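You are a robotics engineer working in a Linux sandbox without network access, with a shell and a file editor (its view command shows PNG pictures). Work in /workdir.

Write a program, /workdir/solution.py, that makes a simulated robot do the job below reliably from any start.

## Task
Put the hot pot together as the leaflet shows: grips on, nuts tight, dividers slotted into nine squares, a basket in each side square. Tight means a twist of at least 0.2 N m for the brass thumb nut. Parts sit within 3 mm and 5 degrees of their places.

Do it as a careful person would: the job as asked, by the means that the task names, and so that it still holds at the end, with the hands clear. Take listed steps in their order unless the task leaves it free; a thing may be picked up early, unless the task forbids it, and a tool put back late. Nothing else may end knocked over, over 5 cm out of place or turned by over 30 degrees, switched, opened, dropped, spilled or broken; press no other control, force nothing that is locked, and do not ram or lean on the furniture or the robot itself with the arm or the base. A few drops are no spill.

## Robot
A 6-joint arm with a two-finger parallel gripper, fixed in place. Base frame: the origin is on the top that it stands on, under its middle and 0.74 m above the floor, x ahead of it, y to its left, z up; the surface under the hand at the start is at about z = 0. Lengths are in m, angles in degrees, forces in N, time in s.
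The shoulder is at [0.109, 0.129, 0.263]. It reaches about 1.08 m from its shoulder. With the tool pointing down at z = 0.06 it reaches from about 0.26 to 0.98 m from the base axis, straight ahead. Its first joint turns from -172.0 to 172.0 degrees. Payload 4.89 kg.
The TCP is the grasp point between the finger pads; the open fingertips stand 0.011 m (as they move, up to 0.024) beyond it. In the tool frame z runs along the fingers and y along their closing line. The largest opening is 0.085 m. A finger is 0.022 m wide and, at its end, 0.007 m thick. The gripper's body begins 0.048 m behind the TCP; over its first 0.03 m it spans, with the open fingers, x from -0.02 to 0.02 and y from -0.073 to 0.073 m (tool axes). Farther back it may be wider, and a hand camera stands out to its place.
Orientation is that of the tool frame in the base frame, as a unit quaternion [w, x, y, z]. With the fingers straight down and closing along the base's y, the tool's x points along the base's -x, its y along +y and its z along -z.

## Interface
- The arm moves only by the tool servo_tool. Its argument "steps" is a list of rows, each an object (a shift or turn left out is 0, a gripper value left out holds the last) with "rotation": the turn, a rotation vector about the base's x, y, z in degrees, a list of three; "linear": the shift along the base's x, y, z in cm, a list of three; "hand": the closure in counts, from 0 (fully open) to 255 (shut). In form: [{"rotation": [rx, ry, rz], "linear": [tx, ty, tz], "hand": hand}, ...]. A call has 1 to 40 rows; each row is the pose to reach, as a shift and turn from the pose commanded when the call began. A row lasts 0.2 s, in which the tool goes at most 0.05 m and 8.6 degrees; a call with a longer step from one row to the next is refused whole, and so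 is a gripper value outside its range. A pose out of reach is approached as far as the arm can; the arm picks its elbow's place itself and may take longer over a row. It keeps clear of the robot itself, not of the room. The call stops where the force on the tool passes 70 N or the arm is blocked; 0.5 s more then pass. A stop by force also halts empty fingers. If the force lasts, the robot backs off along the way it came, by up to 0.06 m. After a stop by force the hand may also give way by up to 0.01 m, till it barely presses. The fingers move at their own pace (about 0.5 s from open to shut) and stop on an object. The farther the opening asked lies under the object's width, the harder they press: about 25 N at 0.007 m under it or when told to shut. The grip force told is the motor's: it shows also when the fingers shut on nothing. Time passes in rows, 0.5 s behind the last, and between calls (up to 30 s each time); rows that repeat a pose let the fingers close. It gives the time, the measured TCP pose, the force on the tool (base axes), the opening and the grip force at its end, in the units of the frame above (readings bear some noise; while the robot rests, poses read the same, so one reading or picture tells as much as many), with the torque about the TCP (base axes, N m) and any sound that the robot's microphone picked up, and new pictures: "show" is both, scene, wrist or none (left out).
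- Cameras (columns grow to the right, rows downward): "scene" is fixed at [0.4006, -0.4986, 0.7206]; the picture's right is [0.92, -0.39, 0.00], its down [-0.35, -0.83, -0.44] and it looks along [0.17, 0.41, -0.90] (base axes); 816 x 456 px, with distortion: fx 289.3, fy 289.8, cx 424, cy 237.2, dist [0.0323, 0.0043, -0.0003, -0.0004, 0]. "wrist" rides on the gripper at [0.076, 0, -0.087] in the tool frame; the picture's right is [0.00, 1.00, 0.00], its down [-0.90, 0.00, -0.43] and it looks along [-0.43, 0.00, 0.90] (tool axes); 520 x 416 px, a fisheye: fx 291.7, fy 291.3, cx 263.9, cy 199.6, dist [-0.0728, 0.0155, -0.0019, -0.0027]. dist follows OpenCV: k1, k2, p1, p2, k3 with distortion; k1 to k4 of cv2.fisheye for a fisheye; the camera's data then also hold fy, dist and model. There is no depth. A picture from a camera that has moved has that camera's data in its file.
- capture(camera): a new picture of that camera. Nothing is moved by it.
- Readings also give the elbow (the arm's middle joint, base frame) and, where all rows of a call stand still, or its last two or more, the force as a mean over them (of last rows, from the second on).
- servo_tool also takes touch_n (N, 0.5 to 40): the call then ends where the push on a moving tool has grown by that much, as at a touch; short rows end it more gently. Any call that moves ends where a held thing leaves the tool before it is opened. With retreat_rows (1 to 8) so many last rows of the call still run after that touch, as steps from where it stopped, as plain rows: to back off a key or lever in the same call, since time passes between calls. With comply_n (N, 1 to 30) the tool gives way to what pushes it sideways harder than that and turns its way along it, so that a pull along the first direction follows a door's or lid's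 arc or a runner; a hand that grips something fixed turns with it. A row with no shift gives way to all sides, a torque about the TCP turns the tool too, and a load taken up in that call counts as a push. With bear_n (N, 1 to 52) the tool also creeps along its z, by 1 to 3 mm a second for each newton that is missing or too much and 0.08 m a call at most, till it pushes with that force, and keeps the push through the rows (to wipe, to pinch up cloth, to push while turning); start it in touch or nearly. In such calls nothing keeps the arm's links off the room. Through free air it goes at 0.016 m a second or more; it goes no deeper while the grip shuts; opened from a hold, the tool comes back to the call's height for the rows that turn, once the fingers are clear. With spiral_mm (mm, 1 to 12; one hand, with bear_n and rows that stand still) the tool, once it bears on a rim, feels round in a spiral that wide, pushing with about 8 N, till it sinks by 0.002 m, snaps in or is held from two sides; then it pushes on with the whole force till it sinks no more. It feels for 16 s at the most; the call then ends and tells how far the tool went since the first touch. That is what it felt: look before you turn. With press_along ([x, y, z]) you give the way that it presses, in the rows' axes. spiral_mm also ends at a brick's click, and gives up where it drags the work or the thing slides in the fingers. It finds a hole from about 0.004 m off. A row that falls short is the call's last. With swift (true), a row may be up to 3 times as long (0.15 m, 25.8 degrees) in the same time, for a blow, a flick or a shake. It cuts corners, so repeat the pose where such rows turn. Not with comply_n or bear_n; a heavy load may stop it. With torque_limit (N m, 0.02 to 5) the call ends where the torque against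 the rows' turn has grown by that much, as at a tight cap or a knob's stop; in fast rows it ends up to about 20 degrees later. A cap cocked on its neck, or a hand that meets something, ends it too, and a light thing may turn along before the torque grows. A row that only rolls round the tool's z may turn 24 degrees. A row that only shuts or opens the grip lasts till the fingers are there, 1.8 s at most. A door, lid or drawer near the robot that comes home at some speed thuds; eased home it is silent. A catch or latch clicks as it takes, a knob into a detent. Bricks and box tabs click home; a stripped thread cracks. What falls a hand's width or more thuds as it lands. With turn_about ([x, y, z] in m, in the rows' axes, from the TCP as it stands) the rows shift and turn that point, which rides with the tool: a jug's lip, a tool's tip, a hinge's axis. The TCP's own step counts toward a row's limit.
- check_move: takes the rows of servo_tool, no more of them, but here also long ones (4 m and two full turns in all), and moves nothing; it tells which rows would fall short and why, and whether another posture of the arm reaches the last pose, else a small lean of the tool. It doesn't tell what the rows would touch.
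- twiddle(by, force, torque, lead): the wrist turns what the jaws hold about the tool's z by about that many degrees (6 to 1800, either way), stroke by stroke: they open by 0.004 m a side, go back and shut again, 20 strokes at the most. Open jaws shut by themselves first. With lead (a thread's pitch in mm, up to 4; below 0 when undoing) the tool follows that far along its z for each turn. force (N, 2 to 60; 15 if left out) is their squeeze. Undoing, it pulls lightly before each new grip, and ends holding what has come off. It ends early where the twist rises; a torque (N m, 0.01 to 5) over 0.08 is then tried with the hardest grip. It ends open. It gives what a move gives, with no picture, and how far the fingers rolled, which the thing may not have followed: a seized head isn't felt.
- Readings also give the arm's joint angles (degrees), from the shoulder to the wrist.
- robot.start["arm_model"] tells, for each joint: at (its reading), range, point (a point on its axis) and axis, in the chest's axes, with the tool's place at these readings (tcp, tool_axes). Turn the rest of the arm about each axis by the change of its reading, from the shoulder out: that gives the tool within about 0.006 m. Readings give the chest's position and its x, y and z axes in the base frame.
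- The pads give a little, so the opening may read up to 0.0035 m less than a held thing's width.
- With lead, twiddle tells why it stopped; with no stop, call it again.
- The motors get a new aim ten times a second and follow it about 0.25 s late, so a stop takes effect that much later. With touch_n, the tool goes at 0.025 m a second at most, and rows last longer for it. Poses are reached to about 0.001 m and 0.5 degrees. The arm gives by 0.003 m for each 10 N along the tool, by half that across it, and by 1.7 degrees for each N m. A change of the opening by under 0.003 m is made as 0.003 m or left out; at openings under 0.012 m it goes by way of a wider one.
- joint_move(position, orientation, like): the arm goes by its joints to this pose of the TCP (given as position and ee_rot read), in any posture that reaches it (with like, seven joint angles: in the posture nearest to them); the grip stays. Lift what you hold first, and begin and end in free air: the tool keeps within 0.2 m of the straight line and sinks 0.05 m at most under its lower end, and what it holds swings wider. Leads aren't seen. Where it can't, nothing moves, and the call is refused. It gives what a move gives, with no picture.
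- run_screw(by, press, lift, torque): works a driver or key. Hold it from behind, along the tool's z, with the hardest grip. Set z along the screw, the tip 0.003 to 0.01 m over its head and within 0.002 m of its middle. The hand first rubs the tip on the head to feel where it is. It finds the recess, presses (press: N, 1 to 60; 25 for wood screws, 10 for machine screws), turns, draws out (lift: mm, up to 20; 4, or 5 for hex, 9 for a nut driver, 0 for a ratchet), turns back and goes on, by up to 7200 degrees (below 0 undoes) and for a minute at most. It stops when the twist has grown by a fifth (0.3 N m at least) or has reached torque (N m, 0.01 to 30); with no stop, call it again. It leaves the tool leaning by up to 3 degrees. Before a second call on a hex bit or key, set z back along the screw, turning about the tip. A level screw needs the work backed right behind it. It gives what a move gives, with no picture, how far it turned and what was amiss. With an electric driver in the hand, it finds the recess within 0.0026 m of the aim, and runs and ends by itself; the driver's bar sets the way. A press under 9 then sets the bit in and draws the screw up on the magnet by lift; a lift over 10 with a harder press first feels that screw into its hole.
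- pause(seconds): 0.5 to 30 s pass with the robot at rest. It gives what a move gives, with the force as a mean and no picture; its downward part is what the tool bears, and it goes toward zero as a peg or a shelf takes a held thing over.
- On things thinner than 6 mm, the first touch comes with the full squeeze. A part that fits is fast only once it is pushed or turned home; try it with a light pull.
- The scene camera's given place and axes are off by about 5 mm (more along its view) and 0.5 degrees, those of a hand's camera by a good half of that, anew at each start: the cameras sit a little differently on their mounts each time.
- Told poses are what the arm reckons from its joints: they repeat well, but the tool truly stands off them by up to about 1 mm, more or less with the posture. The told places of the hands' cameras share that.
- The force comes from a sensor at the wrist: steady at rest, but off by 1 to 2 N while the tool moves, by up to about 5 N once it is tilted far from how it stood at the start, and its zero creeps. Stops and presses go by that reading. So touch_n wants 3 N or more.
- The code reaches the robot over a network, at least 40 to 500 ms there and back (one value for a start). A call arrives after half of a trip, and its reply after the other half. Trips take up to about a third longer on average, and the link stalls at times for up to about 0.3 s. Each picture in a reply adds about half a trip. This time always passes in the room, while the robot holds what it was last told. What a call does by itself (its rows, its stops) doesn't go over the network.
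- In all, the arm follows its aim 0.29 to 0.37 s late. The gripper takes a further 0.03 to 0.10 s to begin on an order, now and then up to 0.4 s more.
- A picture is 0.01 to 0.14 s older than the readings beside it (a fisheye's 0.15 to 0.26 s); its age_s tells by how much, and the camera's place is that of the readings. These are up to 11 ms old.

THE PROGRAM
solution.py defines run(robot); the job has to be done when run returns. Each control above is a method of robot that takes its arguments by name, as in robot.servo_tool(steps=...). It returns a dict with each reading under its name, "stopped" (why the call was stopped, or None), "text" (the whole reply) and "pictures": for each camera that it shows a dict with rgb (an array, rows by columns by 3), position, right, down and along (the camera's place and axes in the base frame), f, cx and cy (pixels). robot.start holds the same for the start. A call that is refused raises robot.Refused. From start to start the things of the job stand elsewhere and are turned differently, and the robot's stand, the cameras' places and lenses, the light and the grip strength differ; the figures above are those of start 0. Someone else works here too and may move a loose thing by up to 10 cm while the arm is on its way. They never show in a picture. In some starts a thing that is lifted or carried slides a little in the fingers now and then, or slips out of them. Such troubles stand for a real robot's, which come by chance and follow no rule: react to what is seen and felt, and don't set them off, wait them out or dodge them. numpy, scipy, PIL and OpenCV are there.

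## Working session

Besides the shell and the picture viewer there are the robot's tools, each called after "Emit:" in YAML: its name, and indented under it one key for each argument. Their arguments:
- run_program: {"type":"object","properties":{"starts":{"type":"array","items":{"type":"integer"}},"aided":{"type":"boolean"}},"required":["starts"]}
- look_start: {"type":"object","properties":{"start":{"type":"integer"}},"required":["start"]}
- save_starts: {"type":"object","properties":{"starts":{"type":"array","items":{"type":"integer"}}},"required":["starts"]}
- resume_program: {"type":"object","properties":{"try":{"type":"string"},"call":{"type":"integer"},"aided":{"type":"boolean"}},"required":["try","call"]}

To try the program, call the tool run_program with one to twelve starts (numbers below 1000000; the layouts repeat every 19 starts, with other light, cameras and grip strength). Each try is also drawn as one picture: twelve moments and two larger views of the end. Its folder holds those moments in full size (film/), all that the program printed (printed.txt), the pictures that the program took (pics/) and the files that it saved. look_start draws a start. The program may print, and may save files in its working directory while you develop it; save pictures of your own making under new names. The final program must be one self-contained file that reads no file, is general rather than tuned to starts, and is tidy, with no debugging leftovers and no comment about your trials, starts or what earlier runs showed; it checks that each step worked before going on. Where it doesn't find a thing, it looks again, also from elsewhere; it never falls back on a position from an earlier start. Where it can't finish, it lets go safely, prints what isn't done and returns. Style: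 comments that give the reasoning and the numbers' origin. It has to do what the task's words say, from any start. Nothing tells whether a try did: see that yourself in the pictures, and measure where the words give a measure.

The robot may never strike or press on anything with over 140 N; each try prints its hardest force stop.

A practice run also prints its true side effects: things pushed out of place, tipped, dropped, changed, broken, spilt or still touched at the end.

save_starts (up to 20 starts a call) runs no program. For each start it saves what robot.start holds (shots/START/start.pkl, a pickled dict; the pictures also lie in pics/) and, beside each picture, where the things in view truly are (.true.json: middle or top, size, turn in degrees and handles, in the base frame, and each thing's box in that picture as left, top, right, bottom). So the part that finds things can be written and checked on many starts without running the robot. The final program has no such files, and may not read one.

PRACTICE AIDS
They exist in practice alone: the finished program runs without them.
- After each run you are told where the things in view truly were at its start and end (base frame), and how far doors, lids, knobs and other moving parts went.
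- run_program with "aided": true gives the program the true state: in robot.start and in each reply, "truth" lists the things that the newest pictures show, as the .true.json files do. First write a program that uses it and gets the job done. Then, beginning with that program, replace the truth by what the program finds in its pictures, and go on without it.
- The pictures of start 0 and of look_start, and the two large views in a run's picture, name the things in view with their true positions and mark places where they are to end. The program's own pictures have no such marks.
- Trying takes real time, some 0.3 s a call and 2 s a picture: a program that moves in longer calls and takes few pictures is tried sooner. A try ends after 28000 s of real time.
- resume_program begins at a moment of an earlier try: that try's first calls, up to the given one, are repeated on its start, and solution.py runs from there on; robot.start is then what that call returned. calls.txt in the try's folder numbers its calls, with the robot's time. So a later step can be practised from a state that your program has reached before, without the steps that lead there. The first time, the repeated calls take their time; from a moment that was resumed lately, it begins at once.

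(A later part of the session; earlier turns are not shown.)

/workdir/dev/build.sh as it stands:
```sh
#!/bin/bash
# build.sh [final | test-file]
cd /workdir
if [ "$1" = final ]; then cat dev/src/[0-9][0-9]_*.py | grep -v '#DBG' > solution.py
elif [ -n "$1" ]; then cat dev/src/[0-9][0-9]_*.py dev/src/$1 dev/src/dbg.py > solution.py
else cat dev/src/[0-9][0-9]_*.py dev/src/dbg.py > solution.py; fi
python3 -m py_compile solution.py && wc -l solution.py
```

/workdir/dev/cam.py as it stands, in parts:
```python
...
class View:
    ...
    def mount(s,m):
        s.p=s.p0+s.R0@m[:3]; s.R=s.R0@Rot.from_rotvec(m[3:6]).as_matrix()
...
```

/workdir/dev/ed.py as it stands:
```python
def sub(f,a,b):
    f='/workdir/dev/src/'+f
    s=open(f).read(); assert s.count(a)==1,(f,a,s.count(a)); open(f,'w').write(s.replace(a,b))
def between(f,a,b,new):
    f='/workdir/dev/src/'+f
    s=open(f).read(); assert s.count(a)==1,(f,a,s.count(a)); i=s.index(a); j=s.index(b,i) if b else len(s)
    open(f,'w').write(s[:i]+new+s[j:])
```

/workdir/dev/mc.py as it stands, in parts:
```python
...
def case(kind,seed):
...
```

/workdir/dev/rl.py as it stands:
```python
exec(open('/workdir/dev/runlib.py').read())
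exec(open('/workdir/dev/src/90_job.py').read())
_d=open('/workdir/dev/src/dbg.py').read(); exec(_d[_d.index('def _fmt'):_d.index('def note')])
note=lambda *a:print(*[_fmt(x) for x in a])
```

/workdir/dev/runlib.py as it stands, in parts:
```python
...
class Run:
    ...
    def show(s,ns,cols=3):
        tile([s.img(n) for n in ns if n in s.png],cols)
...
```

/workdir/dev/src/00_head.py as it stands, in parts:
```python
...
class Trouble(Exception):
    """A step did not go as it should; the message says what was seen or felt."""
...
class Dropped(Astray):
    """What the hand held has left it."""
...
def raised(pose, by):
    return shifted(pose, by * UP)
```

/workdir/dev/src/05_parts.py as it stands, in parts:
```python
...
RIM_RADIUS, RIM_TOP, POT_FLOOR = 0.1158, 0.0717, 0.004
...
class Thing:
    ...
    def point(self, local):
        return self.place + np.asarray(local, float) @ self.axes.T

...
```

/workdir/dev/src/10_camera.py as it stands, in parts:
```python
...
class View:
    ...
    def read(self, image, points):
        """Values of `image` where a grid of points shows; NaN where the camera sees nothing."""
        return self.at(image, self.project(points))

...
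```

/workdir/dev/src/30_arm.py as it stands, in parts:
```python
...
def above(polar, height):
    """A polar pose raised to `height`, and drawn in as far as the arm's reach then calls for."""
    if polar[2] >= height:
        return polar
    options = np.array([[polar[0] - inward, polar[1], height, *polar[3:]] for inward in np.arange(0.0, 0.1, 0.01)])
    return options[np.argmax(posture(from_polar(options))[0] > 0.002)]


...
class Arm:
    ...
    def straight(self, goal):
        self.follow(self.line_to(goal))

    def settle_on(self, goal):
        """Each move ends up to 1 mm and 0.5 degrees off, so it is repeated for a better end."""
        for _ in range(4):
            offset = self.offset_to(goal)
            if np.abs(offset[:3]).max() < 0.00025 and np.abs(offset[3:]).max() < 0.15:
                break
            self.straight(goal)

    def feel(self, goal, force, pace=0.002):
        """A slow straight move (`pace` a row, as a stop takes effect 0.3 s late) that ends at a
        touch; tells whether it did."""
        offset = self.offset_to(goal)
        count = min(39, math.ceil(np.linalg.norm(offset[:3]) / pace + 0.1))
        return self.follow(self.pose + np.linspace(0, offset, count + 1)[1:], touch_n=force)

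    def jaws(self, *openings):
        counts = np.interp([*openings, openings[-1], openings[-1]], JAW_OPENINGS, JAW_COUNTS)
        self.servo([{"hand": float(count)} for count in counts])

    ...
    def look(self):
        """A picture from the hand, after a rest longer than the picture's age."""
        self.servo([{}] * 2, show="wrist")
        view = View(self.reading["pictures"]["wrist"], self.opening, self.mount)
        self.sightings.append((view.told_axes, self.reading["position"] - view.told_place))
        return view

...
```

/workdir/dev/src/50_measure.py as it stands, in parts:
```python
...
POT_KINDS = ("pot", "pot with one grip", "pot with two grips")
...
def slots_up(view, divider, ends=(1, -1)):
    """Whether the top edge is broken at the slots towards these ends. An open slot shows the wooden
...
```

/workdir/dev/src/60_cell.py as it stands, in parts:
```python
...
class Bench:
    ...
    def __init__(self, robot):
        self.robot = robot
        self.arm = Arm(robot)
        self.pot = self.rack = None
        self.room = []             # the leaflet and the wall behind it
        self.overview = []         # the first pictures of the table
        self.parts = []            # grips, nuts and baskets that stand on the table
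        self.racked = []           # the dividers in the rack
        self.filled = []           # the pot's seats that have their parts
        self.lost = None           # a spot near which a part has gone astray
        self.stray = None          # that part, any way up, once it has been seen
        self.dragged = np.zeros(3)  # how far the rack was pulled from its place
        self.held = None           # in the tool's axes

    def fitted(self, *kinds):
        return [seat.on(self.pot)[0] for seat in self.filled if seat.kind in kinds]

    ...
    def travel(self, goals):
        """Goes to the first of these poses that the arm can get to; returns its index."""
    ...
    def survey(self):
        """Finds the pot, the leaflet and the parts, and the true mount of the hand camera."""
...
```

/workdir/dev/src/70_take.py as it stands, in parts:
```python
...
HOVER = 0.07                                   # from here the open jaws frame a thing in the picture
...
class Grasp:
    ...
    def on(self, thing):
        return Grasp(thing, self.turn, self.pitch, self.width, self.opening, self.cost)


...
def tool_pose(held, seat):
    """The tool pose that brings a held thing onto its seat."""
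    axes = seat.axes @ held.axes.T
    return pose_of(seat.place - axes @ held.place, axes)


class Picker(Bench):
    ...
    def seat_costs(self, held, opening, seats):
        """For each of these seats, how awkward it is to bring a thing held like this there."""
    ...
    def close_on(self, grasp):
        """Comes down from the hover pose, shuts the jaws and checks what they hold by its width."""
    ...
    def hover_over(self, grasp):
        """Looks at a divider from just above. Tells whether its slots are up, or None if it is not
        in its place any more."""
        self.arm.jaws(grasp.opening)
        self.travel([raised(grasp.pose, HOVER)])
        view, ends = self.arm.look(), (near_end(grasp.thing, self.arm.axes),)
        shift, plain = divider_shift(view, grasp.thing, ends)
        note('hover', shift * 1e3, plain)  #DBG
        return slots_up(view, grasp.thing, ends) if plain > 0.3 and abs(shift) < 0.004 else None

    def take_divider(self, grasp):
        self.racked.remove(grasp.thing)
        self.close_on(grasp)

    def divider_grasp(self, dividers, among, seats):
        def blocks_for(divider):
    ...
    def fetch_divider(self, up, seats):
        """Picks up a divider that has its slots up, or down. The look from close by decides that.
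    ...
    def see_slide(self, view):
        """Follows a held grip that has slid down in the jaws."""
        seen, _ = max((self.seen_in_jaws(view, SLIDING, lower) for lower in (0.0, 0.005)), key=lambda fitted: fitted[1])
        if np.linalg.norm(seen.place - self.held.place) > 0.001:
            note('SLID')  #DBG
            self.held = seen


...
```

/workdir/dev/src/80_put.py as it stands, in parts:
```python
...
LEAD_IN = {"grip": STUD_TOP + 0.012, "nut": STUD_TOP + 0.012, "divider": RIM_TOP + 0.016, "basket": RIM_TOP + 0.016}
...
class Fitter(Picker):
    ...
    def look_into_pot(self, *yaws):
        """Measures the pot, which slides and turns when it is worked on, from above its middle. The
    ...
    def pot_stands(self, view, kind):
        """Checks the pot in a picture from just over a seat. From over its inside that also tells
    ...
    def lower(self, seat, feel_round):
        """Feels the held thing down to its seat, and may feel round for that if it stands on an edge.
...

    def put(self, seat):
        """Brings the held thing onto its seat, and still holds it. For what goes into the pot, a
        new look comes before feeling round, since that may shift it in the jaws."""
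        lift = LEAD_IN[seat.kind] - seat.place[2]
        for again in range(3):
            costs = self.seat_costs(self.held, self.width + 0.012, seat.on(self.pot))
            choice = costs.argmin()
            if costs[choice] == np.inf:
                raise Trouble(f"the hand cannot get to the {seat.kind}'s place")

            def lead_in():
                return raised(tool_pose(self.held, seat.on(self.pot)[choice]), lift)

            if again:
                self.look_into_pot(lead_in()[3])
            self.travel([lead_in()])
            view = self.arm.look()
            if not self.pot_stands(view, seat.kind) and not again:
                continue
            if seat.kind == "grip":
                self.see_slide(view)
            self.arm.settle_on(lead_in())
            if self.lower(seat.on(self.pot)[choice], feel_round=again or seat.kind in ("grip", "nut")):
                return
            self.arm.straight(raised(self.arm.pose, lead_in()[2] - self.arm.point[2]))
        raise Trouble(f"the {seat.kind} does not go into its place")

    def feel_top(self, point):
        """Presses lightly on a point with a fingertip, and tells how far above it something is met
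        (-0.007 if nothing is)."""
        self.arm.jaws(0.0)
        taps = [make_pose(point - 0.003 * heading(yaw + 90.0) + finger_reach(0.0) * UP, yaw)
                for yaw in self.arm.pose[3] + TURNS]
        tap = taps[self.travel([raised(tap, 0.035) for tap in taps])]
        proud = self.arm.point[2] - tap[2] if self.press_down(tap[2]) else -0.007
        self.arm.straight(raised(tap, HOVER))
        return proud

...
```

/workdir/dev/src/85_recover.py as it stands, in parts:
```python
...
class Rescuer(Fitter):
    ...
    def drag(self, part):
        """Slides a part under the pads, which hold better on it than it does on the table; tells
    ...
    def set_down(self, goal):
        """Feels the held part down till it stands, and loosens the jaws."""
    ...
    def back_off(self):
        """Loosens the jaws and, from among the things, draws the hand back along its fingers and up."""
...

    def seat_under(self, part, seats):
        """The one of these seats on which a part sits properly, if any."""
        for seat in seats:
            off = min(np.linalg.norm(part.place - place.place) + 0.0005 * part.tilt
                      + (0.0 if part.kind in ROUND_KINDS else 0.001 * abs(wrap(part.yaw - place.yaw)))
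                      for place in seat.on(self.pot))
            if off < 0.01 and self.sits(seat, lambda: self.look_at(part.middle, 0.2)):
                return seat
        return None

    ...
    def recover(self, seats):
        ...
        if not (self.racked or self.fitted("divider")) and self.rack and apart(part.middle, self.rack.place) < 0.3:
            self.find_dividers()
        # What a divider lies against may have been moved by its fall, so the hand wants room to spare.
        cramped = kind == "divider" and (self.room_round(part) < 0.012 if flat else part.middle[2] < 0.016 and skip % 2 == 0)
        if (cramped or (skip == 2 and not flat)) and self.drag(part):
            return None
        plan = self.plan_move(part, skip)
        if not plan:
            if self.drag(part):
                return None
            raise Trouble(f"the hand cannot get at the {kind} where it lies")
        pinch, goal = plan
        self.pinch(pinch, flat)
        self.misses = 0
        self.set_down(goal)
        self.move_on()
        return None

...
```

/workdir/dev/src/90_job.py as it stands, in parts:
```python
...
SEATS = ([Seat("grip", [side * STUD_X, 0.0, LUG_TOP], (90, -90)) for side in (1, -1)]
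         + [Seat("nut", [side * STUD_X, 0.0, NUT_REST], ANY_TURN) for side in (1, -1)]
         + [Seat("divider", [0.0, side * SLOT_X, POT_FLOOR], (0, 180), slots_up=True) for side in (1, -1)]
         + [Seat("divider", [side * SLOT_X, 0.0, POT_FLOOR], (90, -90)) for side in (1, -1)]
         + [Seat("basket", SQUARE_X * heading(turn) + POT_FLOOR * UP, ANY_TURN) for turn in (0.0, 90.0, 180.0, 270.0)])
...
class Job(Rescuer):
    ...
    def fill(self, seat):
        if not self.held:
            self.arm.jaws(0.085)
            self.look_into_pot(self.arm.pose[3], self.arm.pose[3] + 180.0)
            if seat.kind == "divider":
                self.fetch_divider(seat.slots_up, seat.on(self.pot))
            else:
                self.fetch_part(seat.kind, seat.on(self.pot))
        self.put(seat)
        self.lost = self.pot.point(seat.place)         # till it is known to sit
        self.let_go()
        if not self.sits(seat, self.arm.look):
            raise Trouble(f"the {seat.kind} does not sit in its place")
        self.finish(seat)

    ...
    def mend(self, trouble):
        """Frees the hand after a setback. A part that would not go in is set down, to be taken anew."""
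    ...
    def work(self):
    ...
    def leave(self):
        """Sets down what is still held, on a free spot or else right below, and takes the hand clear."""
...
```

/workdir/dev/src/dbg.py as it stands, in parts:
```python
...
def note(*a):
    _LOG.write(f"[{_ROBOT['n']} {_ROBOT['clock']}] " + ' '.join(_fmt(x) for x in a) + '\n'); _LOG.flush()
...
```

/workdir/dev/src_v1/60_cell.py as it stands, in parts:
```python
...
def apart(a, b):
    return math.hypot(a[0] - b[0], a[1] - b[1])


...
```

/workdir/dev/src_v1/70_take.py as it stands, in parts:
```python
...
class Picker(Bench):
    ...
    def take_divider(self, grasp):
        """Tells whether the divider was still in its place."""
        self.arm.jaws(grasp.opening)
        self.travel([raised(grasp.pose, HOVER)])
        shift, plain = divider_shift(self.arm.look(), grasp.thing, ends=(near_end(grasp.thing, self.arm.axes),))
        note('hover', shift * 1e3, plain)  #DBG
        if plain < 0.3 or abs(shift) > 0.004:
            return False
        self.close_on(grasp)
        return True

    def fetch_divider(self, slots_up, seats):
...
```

```bash
cd /workdir/dev; python3 - <<'E'
exec(open('ed.py').read())
sub('70_take.py','''        """Looks at a divider from just above. Tells whether its slots are up, or None if it is not
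        in its place any more."""''','''        """Looks at a divider from just above. Tells whether its slots are up, or None if it is not
        in its place any more. This look and the last each tell its place along itself to 0.4 mm
        or so, and the guides leave 1.3 mm; the closer one counts a little more."""''')
sub('70_take.py','''        return slots_up(view, grasp.thing, ends) if plain > 0.3 and abs(shift) < 0.004 else None
''','''        if plain < 0.3 or abs(shift) > 0.004:
            return None
        grasp.thing.place = grasp.thing.point([0.6 * shift, 0.0, 0.0])
        return slots_up(view, grasp.thing, ends)
''')
sub('70_take.py','''        self.racked.remove(grasp.thing)
        self.close_on(grasp)
''','''        self.racked.remove(grasp.thing)
        self.emptied = grasp
        self.close_on(grasp)
''')
sub('60_cell.py','''        self.filled = []  ''','''        self.emptied = None        # the grasp with which the last one was taken from there
        self.filled = []  ''')
between('80_put.py','    def put(self, seat):','    def feel_top','''    def put(self, seat, retaken):
        """Brings the held thing onto its seat, and still holds it. For what goes into the pot, a
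        new look comes before feeling round, since that may shift it in the jaws. A divider that
        sticks lower than the guides' mouths, 44 mm over its seat, has pivoted in the jaws or
        stands off along itself; only taking it anew helps that."""
        lift = LEAD_IN[seat.kind] - seat.place[2]
        for again in range(3):
            costs = self.seat_costs(self.held, self.width + 0.012, seat.on(self.pot))
            choice = costs.argmin()
            if costs[choice] == np.inf:
                raise Trouble(f"the hand cannot get to the {seat.kind}'s place")

            def lead_in():
                return raised(tool_pose(self.held, seat.on(self.pot)[choice]), lift)

            if again or retaken:
                self.look_into_pot(lead_in()[3])
            self.travel([lead_in()])
            view = self.arm.look()
            if not self.pot_stands(view, seat.kind) and not again:
                continue
            if seat.kind == "grip":
                self.see_slide(view)
            self.arm.settle_on(lead_in())
            if self.lower(seat.on(self.pot)[choice], feel_round=again or seat.kind in ("grip", "nut")):
                return
            sunk = lead_in()[2] - self.arm.point[2]
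            self.arm.straight(raised(self.arm.pose, sunk))
            if seat.kind == "divider" and lift - sunk < 0.04:
                break
        raise Trouble(f"the {seat.kind} does not go into its place")

''')
sub('90_job.py','''        if not self.held:
            self.arm.jaws(0.085)''','''        retaken = bool(self.held)
        if not retaken:
            self.arm.jaws(0.085)''')
sub('90_job.py','self.put(seat)','self.put(seat, retaken)')
sub('85_recover.py','''            if self.drag(part):
                return None
            raise Trouble(f"the hand cannot''','''            if self.drag(part) or self.make_room():
                return None
            raise Trouble(f"the hand cannot''')
sub('85_recover.py','''    def seat_under(self''','''    def make_room(self):
        """A divider that has fallen in beside the first one leaves the fingers no room. That one
        then goes back into the rack for the time being; tells whether this was the case."""
        stray = self.stray
        if len(self.fitted("divider")) != 1 or apart(stray.middle, self.pot.place) > RIM_RADIUS:
            return False
        choices = [Grasp(divider, 0, self.emptied.pitch, 0.002, 0.012, 0.0) for divider in self.filled[-1].on(self.pot)]
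        self.arm.jaws(0.012)
        self.close_on(choices[self.travel([raised(grasp.pose, HOVER) for grasp in choices])])
        self.filled.pop()
        self.arm.feel(raised(self.arm.pose, 0.11), 15.0, pace=0.004)
        self.set_down(self.emptied.pose)
        self.racked.append(self.stray)
        self.stray, self.lost = stray, stray.middle
        self.back_off()
        return True

    def seat_under(self''')
E
cat > src/t8.py <<'E'

def run(robot):
    j = Job(robot); j.survey()
    rng = np.random.default_rng(int(abs(j.arm.mount[0]) * 1e9))
    j.filled += SEATS[:4]
    class Kinds(list):
        def __getitem__(s, i): return 'pot'
    global POT_KINDS; POT_KINDS = Kinds()
    j.fill(SEATS[4]); seat = SEATS[5]
    j.arm.jaws(0.085); j.fetch_divider(True, seat.on(j.pot))
    c = j.seat_costs(j.held, j.width + 0.012, seat.on(j.pot)).argmin()
    goal = raised(tool_pose(j.held, seat.on(j.pot)[c]), 0.09)
    goal[:3] += j.pot.axes[:, 1] * rng.uniform(0.005, 0.03); goal[3] += rng.uniform(-8, 8)
    j.travel([goal]); j.arm.jaws(0.03); j.held = None; note('INJECTED')
    j.mend(Dropped('x', j.arm.point))
    del SEATS[6:]
    try: j.work()
    except Trouble as t: print('Stopped', t); j.leave()
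E
./build.sh t8.py
```

```text
2627 solution.py
```

Emit:
run_program:
  starts: [2,4,7,11,16,17]
  aided: true

```text
start 2: the program ran to its end; ended at 345 s after 147 calls; force stops 0; side effects: none; picture: runs/052_start2/film.png
truly, at the start (base frame, m): hot pot middle [0.506, -0.242, 0.042], turned 139.0 degrees; divider middle [0.414, 0.172, 0.039], turned 9.0 degrees; divider middle [0.42, 0.133, 0.039], turned 9.0 degrees; divider middle [0.426, 0.093, 0.039], turned 9.0 degrees; divider middle [0.433, 0.054, 0.039], turned 9.0 degrees; dipping basket middle [0.929, -0.562, 0.055], turned 63.0 degrees; dipping basket middle [0.742, -0.217, 0.055], turned 68.0 degrees; dipping basket middle [1.034, -0.293, 0.055], turned 139.0 degrees; dipping basket middle [0.709, -0.469, 0.055], turned -64.0 degrees; wooden grip middle [0.924, -0.305, 0.007], turned -98.0 degrees; wooden grip middle [0.71, -0.337, 0.007], turned 121.0 degrees; brass thumb nut middle [0.799, -0.408, 0.007], turned -180.0 degrees; brass thumb nut middle [0.819, -0.478, 0.007], turned 134.0 degrees; divider rack middle [0.423, 0.113, 0.014], turned -81.0 degrees
truly, at the end (base frame, m): hot pot middle [0.506, -0.242, 0.042], turned 139.0 degrees; divider middle [0.483, -0.269, 0.033], turned -40.0 degrees; divider middle [0.529, -0.215, 0.033], turned -41.0 degrees; divider middle [0.426, 0.093, 0.039], turned 9.0 degrees; divider middle [0.433, 0.054, 0.039], turned 9.0 degrees; dipping basket middle [0.929, -0.562, 0.055], turned 63.0 degrees; dipping basket middle [0.742, -0.217, 0.055], turned 68.0 degrees; dipping basket middle [1.034, -0.293, 0.055], turned 139.0 degrees; dipping basket middle [0.709, -0.469, 0.055], turned -64.0 degrees; wooden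 grip middle [0.924, -0.305, 0.007], turned -98.0 degrees; wooden grip middle [0.71, -0.337, 0.007], turned 121.0 degrees; brass thumb nut middle [0.799, -0.408, 0.007], turned -180.0 degrees; brass thumb nut middle [0.819, -0.478, 0.007], turned 134.0 degrees; divider rack middle [0.423, 0.113, 0.014], turned -81.0 degrees; leaflet middle [0.871, -0.036, 0.133], turned -45.0 degrees

start 4: the program crashed; ended at 171 s after 72 calls; force stops 0; side effects: none; picture: runs/052_start4/film.png
truly, at the start (base frame, m): 
truly, at the end (base frame, m): hot pot middle [0.312, -0.497, 0.042], turned -90.0 degrees; divider middle [0.395, -0.113, 0.039], turned -3.0 degrees; divider middle [0.277, -0.497, 0.033], turned -90.0 degrees; divider middle [0.392, -0.193, 0.039], turned -3.0 degrees; divider middle [0.39, -0.233, 0.039], turned -3.0 degrees; dipping basket middle [0.094, -0.665, 0.055], turned -100.0 degrees; dipping basket middle [0.536, -0.742, 0.055], turned -148.0 degrees; dipping basket middle [0.318, -0.971, 0.055], turned 177.0 degrees; dipping basket middle [0.489, -0.946, 0.055], turned -46.0 degrees; wooden grip middle [0.271, -0.747, 0.007], turned 23.0 degrees; wooden grip middle [0.402, -0.757, 0.007], turned 70.0 degrees; brass thumb nut middle [0.186, -0.914, 0.007], turned 99.0 degrees; brass thumb nut middle [0.498, -0.666, 0.007], turned -79.0 degrees; divider rack middle [0.392, -0.173, 0.014], turned -93.0 degrees; leaflet middle [0.618, -0.405, 0.133], turned -91.0 degrees
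Traceback (most recent call last):
  File "solution.py", line 2588, in run
    try: _run(spy)
         ~~~~^^^^^
  File "solution.py", line 2555, in run
    j.travel([goal]); j.arm.jaws(0.03); j.held = None; note('INJECTED')
    ~~~~~~~~^^^^^^^^
  File "solution.py", line 1278, in travel
    self.arm.follow(rows)
    ~~~~~~~~~~~~~~~^^^^^^
  File "solution.py", line 576, in follow
    stop = self.servo(rows + rows[-1:], **options)
  File "solution.py", line 2617, in _servo_inj
    return _servo(s, rows, **o)
  File "solution.py", line 567, in servo
    raise Dropped("it slipped out of the fingers", self.point)
<run_path>.Dropped: it slipped out of the fingers

start 7: the program ran to its end; ended at 355 s after 146 calls; force stops 0; side effects: none; picture: runs/052_start7/film.png
truly, at the start (base frame, m): hot pot middle [0.269, 0.568, 0.042], turned 19.0 degrees; divider middle [0.337, 0.202, 0.039], turned -156.0 degrees; divider middle [0.321, 0.239, 0.039], turned -156.0 degrees; divider middle [0.304, 0.276, 0.039], turned -156.0 degrees; divider middle [0.288, 0.312, 0.039], turned -156.0 degrees; dipping basket middle [0.195, 0.868, 0.055], turned -129.0 degrees; dipping basket middle [0.314, 0.803, 0.055], turned 118.0 degrees; dipping basket middle [0.214, 0.774, 0.055], turned 93.0 degrees; dipping basket middle [0.297, 0.95, 0.055], turned 38.0 degrees; wooden grip middle [0.032, 0.87, 0.007], turned -113.0 degrees; wooden grip middle [0.056, 0.982, 0.007], turned 168.0 degrees; brass thumb nut middle [-0.057, 0.833, 0.007], turned 29.0 degrees; brass thumb nut middle [0.114, 0.803, 0.007], turned -71.0 degrees; leaflet middle [-0.063, 0.545, 0.133], turned 96.0 degrees
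truly, at the end (base frame, m): hot pot middle [0.269, 0.568, 0.042], turned 19.0 degrees; divider middle [0.28, 0.534, 0.033], turned -161.0 degrees; divider middle [0.258, 0.602, 0.033], turned -161.0 degrees; divider middle [0.304, 0.276, 0.039], turned -156.0 degrees; divider middle [0.288, 0.312, 0.039], turned -156.0 degrees; dipping basket middle [0.195, 0.868, 0.055], turned -129.0 degrees; dipping basket middle [0.314, 0.803, 0.055], turned 118.0 degrees; dipping basket middle [0.214, 0.774, 0.055], turned 93.0 degrees; dipping basket middle [0.297, 0.95, 0.055], turned 38.0 degrees; wooden grip middle [0.032, 0.87, 0.007], turned -113.0 degrees; wooden grip middle [0.056, 0.982, 0.007], turned 168.0 degrees; brass thumb nut middle [-0.057, 0.833, 0.007], turned 29.0 degrees; brass thumb nut middle [0.114, 0.803, 0.007], turned -71.0 degrees; leaflet middle [-0.063, 0.545, 0.133], turned 96.0 degrees; divider rack middle [0.313, 0.257, 0.014], turned 114.0 degrees

start 11: the program ran to its end; ended at 1058 s after 379 calls; force stops 0; side effects: none; picture: runs/052_start11/film.png
truly, at the start (base frame, m): hot pot middle [0.561, -0.169, 0.042], turned 59.0 degrees; divider middle [0.328, 0.05, 0.039], turned 53.0 degrees; divider middle [0.36, 0.026, 0.039], turned 53.0 degrees; divider middle [0.392, 0.002, 0.039], turned 53.0 degrees; divider middle [0.424, -0.022, 0.039], turned 53.0 degrees; dipping basket middle [0.718, -0.611, 0.055], turned -124.0 degrees; dipping basket middle [0.793, -0.442, 0.055], turned 141.0 degrees; dipping basket middle [0.81, -0.301, 0.055], turned -34.0 degrees; dipping basket middle [0.588, -0.446, 0.055], turned -49.0 degrees; wooden grip middle [0.981, -0.302, 0.007], turned -32.0 degrees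; wooden grip middle [0.871, -0.363, 0.007], turned 175.0 degrees; brass thumb nut middle [0.866, -0.465, 0.007], turned 89.0 degrees; brass thumb nut middle [0.648, -0.347, 0.007], turned 48.0 degrees
truly, at the end (base frame, m): hot pot middle [0.561, -0.169, 0.042], turned 59.0 degrees; divider middle [0.53, -0.151, 0.033], turned 59.0 degrees; divider middle [0.561, -0.169, 0.005], turned 60.0 degrees; divider middle [0.392, 0.002, 0.039], turned 53.0 degrees; divider middle [0.424, -0.022, 0.039], turned 53.0 degrees; dipping basket middle [0.718, -0.611, 0.055], turned -124.0 degrees; dipping basket middle [0.793, -0.442, 0.055], turned 141.0 degrees; dipping basket middle [0.81, -0.301, 0.055], turned -34.0 degrees; dipping basket middle [0.588, -0.446, 0.055], turned -49.0 degrees; wooden grip middle [0.981, -0.302, 0.007], turned -32.0 degrees; wooden grip middle [0.871, -0.363, 0.007], turned 175.0 degrees; brass thumb nut middle [0.866, -0.465, 0.007], turned 89.0 degrees; brass thumb nut middle [0.648, -0.347, 0.007], turned 48.0 degrees
Setback: the jaws shut to 0.0 mm, which is no divider
Setback: the jaws shut to 0.0 mm, which is no divider
Setback: the jaws shut to 0.0 mm, which is no divider
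Setback: the jaws shut to 0.0 mm, which is no divider
Setback: the jaws shut to 0.0 mm, which is no divider
Setback: the jaws shut to 0.0 mm, which is no divider
Setback: the jaws shut to 0.0 mm, which is no divider
Setback: the jaws shut to 0.0 mm, which is no divider
Setback: the jaws shut to 0.0 mm, which is no divider
Stopped too many setbacks

start 16: the program ran to its end; ended at 424 s after 172 calls; force stops 0; side effects: none; picture: runs/052_start16/film.png
truly, at the start (base frame, m): hot pot middle [0.204, 0.557, 0.042], turned -170.0 degrees; divider middle [0.295, 0.946, 0.039], turned -3.0 degrees; divider middle [0.293, 0.906, 0.039], turned -3.0 degrees; divider middle [0.291, 0.866, 0.039], turned -3.0 degrees; divider middle [0.29, 0.826, 0.039], turned -3.0 degrees; dipping basket middle [0.308, 0.072, 0.055], turned -171.0 degrees; dipping basket middle [0.126, 0.346, 0.055], turned 104.0 degrees; dipping basket middle [0.442, 0.437, 0.055], turned -107.0 degrees; dipping basket middle [0.233, 0.259, 0.055], turned -6.0 degrees; wooden grip middle [0.468, 0.115, 0.007], turned -124.0 degrees; wooden grip middle [0.326, 0.322, 0.007], turned 41.0 degrees; brass thumb nut middle [0.398, 0.345, 0.007], turned -118.0 degrees; brass thumb nut middle [0.291, 0.18, 0.007], turned -177.0 degrees
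truly, at the end (base frame, m): hot pot middle [0.204, 0.557, 0.042], turned -170.0 degrees; divider middle [0.211, 0.522, 0.033], turned -170.0 degrees; divider middle [0.197, 0.592, 0.033], turned 10.0 degrees; divider middle [0.288, 0.788, 0.039], turned -2.0 degrees; divider middle [0.286, 0.747, 0.039], turned -2.0 degrees; dipping basket middle [0.308, 0.072, 0.055], turned -171.0 degrees; dipping basket middle [0.126, 0.346, 0.055], turned 104.0 degrees; dipping basket middle [0.442, 0.437, 0.055], turned -107.0 degrees; dipping basket middle [0.233, 0.259, 0.055], turned -6.0 degrees; wooden grip middle [0.468, 0.115, 0.007], turned -124.0 degrees; wooden grip middle [0.326, 0.322, 0.007], turned 41.0 degrees; brass thumb nut middle [0.398, 0.345, 0.007], turned -118.0 degrees; brass thumb nut middle [0.291, 0.18, 0.007], turned -177.0 degrees; divider rack middle [0.288, 0.807, 0.014], turned -92.0 degrees; leaflet middle [0.614, 0.539, 0.133], turned -91.0 degrees

start 17: the program ran to its end; ended at 386 s after 146 calls; force stops 0; side effects: none; picture: runs/052_start17/film.png
truly, at the start (base frame, m): hot pot middle [0.305, -0.45, 0.042], turned -90.0 degrees; divider middle [0.41, -0.084, 0.039], turned -13.0 degrees; divider middle [0.401, -0.124, 0.039], turned -13.0 degrees; divider middle [0.393, -0.163, 0.039], turned -13.0 degrees; divider middle [0.384, -0.202, 0.039], turned -13.0 degrees; dipping basket middle [0.46, -0.578, 0.055], turned 1.0 degrees; dipping basket middle [0.459, -0.842, 0.055], turned -35.0 degrees; dipping basket middle [0.135, -0.514, 0.055], turned -48.0 degrees; dipping basket middle [0.211, -0.785, 0.055], turned -65.0 degrees; wooden grip middle [0.324, -0.758, 0.007], turned 76.0 degrees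; wooden grip middle [0.366, -0.949, 0.007], turned -68.0 degrees; brass thumb nut middle [0.305, -0.849, 0.007], turned 55.0 degrees; brass thumb nut middle [0.106, -0.799, 0.007], turned 121.0 degrees
truly, at the end (base frame, m): hot pot middle [0.305, -0.45, 0.042], turned -90.0 degrees; divider middle [0.341, -0.45, 0.033], turned 90.0 degrees; divider middle [0.269, -0.451, 0.033], turned -90.0 degrees; divider middle [0.393, -0.162, 0.039], turned -13.0 degrees; divider middle [0.384, -0.201, 0.039], turned -13.0 degrees; dipping basket middle [0.46, -0.578, 0.055], turned 1.0 degrees; dipping basket middle [0.459, -0.842, 0.055], turned -35.0 degrees; dipping basket middle [0.135, -0.514, 0.055], turned -48.0 degrees; dipping basket middle [0.211, -0.785, 0.055], turned -65.0 degrees; wooden grip middle [0.324, -0.758, 0.007], turned 76.0 degrees; wooden grip middle [0.366, -0.949, 0.007], turned -68.0 degrees; brass thumb nut middle [0.305, -0.849, 0.007], turned 55.0 degrees; brass thumb nut middle [0.106, -0.799, 0.007], turned 121.0 degrees; leaflet middle [0.612, -0.466, 0.133], turned -92.0 degrees; divider rack middle [0.397, -0.143, 0.014], turned -103.0 degrees
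```

```bash
cd /workdir/dev; for s in 2 7 16 17 11; do echo "== $s"; grep -E "TROUBLE|INJECTED|located|stage|dragged|set down|plate|STOP.*(70|block)" ../runs/052_start$s/log.txt | cut -c1-190 | head -24; done; python3 - <<'E'
exec(open('rl.py').read())
r=Run('052_start11'); ns=[n for n in r.png if n>72][:12]; print(ns); r.show(ns,4)
E
```

```text
== 2
[56 131.5]   STOP servo_tool stopped in row 21: touch (0.4813 -0.2704 0.0856) (0.3 -0.1 0.9) 0
[73 168.6] INJECTED
[86 198.1] plate divider[523.2,-222.8,58.4 yaw -42.28 tilt -1.0,-0.3] 178.9 (0.5245 0.5528 0.591 0.5988 0.6755) 0.7115 0.007259 0.7429
[95 223.6] plate divider[523.4,-222.5,59.8 yaw -222.63 tilt -0.1,0.5] 179.5 (0.4568 0.478 0.4907 0.6273 0.6513) 0.6637 0.0342 0.6026
[95 223.6] located divider[522.9,-222.8,1.8 yaw -42.63 tilt -0.1,-0.5] 0.4883
[95 223.6] stage 0 317 6
[114 274.4] set down [  0.48  -0.53   0.07 160.08  -0.21   0.15] -1.917
== 7
[76 188.1] INJECTED
[89 220.3] plate divider[274.6,556.7,58.4 yaw 21.76 tilt 0.6,-0.2] 179.3 (0.305 0.3072 0.3758 0.4852 0.593) 0.6227 0.004467 0.676
[97 241.2] plate divider[273.6,558.0,61.5 yaw 22.57 tilt 0.1,-1.5] 178.5 (0.428 0.4442 0.5063 0.5743 0.6237) 0.6301 -0.005009 0.3332
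[97 241.2] located divider[274.0,556.6,3.5 yaw -157.43 tilt 0.1,1.5] 1.514
[97 241.2] stage 0 582 6
[114 284.7] set down [   0.52    0.46    0.07 -179.77   -0.      0.11] -0.7168
== 16
[99 247.9] INJECTED
[112 278.7] plate divider[206.6,546.8,0.9 yaw -170.08 tilt 0.1,-0.2] 0.2709 (0.3053 0.3087 0.317 0.4022 0.5751) 0.6423 0.6043 0.02483
[121 304.9] plate divider[207.1,548.5,61.7 yaw 9.09 tilt 0.3,-3.4] 176.6 (0.3975 0.4069 0.5181 0.5223 0.5478) 0.5786 -0.001862 0.3319
[121 304.9] located divider[207.3,545.0,3.8 yaw -170.91 tilt 0.3,3.4] 3.447
[121 304.9] stage 0 635 6
[140 356.6]   STOP servo_tool stopped in row 13: touch (-0.0253 0.707 0.0675) (-0.1 0 0.6) 0.0019
[140 356.6] set down [-0.02  0.71  0.07 19.81  0.09  0.13] -0.5168
== 17
[73 192.2] INJECTED
[86 226.5] plate divider[324.4,-449.2,58.6 yaw -91.76 tilt -0.8,0.1] 179.2 (0.2887 0.3002 0.4043 0.4864 0.567) 0.6168 -0.009237 0.652
[94 248.4] plate divider[323.0,-450.4,61.6 yaw 88.89 tilt 0.1,-1.5] 178.5 (0.4403 0.4663 0.5124 0.5555 0.6242) 0.6355 0.023 0.4914
[94 248.4] located divider[324.5,-450.5,3.7 yaw -91.11 tilt 0.1,1.5] 1.472
[94 248.4] stage 0 465 6
[114 308.7] set down [  0.59   0.02   0.07 140.27   0.19   0.18] 4.083
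== 11
[76 176.3] INJECTED
[89 206.2] plate divider[520.2,-66.9,66.4 yaw -150.21 tilt -22.5,0.6] 156.8 (0.29 0.2918 0.292 0.2955 0.3082) 0.3147 0.004276 0.0006462
[98 233.8] plate divider[527.7,-52.2,81.5 yaw 39.84 tilt -23.4,0.6] 155.9 (0.3173 0.3251 0.3259 0.3334 0.3727) 0.3841 -0.003471 -0.01624
[107 260.2] plate divider[572.2,-277.1,72.5 yaw 21.76 tilt -34.3,-45.3] 82.34 (0.3675 0.3726 0.3974 0.4206 0.4512) 0.4829 0.009249 0.001111
[118 296.1] plate divider[576.0,-286.1,62.0 yaw 27.23 tilt 2.8,0.9] 177.1 (0.2567 0.2683 0.2766 0.2824 0.2882) 0.2948 0.0002909 0.004659
[127 322.4] plate divider[288.7,-452.6,-2.7 yaw -225.18 tilt -0.3,26.4] 27.4 (0.377 0.3813 0.3941 0.4089 0.427) 0.4345 -0.009104 0.01727
[136 349.1] plate divider[294.4,-458.1,-2.9 yaw -45.25 tilt -0.3,-3.0] 3.039 (0.2271 0.3151 0.3223 0.3427 0.4357) 0.4711 -0.006755 -0.003218
[136 349.1] located divider[296.8,-456.2,55.0 yaw -225.25 tilt -0.3,3.0] 177
[136 349.1] stage 2 1160 6
[145 379.8] TROUBLE the jaws shut to 0.0 mm, which is no divider
[163 431.4] plate divider[281.7,-445.6,-2.8 yaw -225.38 tilt 0.1,0.3] 0.3555 (0.3172 0.3279 0.343 0.3511 0.4605) 0.4772 -0.009695 0.03363
[163 431.4] located divider[282.0,-445.4,55.2 yaw -45.38 tilt 0.1,-0.3] 179.6
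[163 431.4] stage 2 1142 7
[173 470.2] TROUBLE the jaws shut to 0.0 mm, which is no divider
[191 523.2] plate divider[270.1,-433.8,-2.7 yaw -45.34 tilt 0.0,0.2] 0.2361 (0.3007 0.3172 0.3173 0.3679 0.4804) 0.4846 -0.02474 0.03016
[191 523.2] located divider[269.9,-433.9,55.3 yaw -225.34 tilt 0.0,-0.2] 179.8
[196 544.9] dragged [10. 10. -0.] [20. 20. -0.] [ 0.29 -0.42  0.02 44.67 -0.81  0.16] (-5.4 -3.3 10.9)
[212 584.9] plate divider[269.2,-433.1,-2.6 yaw -225.33 tilt 0.0,6.9] 6.872 (0.2456 0.2526 0.2639 0.2717 0.4431) 0.4831 0.008551 -0.008128
[212 584.9] located divider[269.2,-433.1,-2.6 yaw -225.33 tilt 0.0,6.9] 6.872
[212 584.9] stage 0 1125 9
[221 606.2] TROUBLE the jaws shut to 0.0 mm, which is no divider
[236 644.7] plate divider[262.7,-426.3,-2.8 yaw -225.42 tilt -0.0,0.9] 0.8577 (0.3123 0.3261 0.3386 0.3396 0.4558) 0.4797 0.00863 0.02634
[236 644.7] located divider[263.3,-425.7,55.2 yaw -45.42 tilt -0.0,-0.9] 179.1
[236 644.7] stage 2 1087 10
[80, 82, 85, 87, 89, 91, 93, 95, 98, 100, 102, 104]
```

```bash
cd /workdir; ls; ls dev dev/src; wc -l dev/src/*; cat dev/build.sh
```

```text
__pycache__
dev
pics
runs
shots
solution.py
start0
v
dev:
above.py
base.py
build.sh
cam.py
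drops.py
e1.py
e2.py
e3.py
e4.py
e5.py
e6.py
ed.py
fit1.npy
fit1.py
lay.py
layouts.json
lib.py
log.sh
mc.py
moved.py
plan.py
rect1.py
rect2.py
rect3.py
rl.py
runlib.py
sheet.py
slides.py
spirals.py
src
src_v1
survey_runs.json
t_a.py
t_b.py
t_cal.py
t_cls.py
t_col.py
t_div.py
t_fallen.py
t_fit.py
t_pot.py
t_route.py
t_shape.py
t_shape2.py
t_slot.py
t_wall.py
t_wall2.py
tools.py

dev/src:
00_head.py
05_parts.py
10_camera.py
20_world.py
30_arm.py
40_find.py
50_measure.py
55_fallen.py
60_cell.py
70_take.py
80_put.py
85_recover.py
90_job.py
dbg.py
t1.py
t2.py
t3.py
t4.py
t5.py
t6.py
t7.py
t8.py
t_state.py
   100 dev/src/00_head.py
    95 dev/src/05_parts.py
   101 dev/src/10_camera.py
   147 dev/src/20_world.py
   197 dev/src/30_arm.py
   156 dev/src/40_find.py
   186 dev/src/50_measure.py
   239 dev/src/55_fallen.py
   186 dev/src/60_cell.py
   315 dev/src/70_take.py
   193 dev/src/80_put.py
   516 dev/src/85_recover.py
   110 dev/src/90_job.py
    68 dev/src/dbg.py
    22 dev/src/t1.py
    11 dev/src/t2.py
    12 dev/src/t3.py
    44 dev/src/t4.py
    14 dev/src/t5.py
    16 dev/src/t6.py
    44 dev/src/t7.py
    18 dev/src/t8.py
     8 dev/src/t_state.py
  2798 total
#!/bin/bash
# build.sh [final | test-file]
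cd /workdir
if [ "$1" = final ]; then cat dev/src/[0-9][0-9]_*.py | grep -v '#DBG' > solution.py
elif [ -n "$1" ]; then cat dev/src/[0-9][0-9]_*.py dev/src/$1 dev/src/dbg.py > solution.py
else cat dev/src/[0-9][0-9]_*.py dev/src/dbg.py > solution.py; fi
python3 -m py_compile solution.py && wc -l solution.py
```

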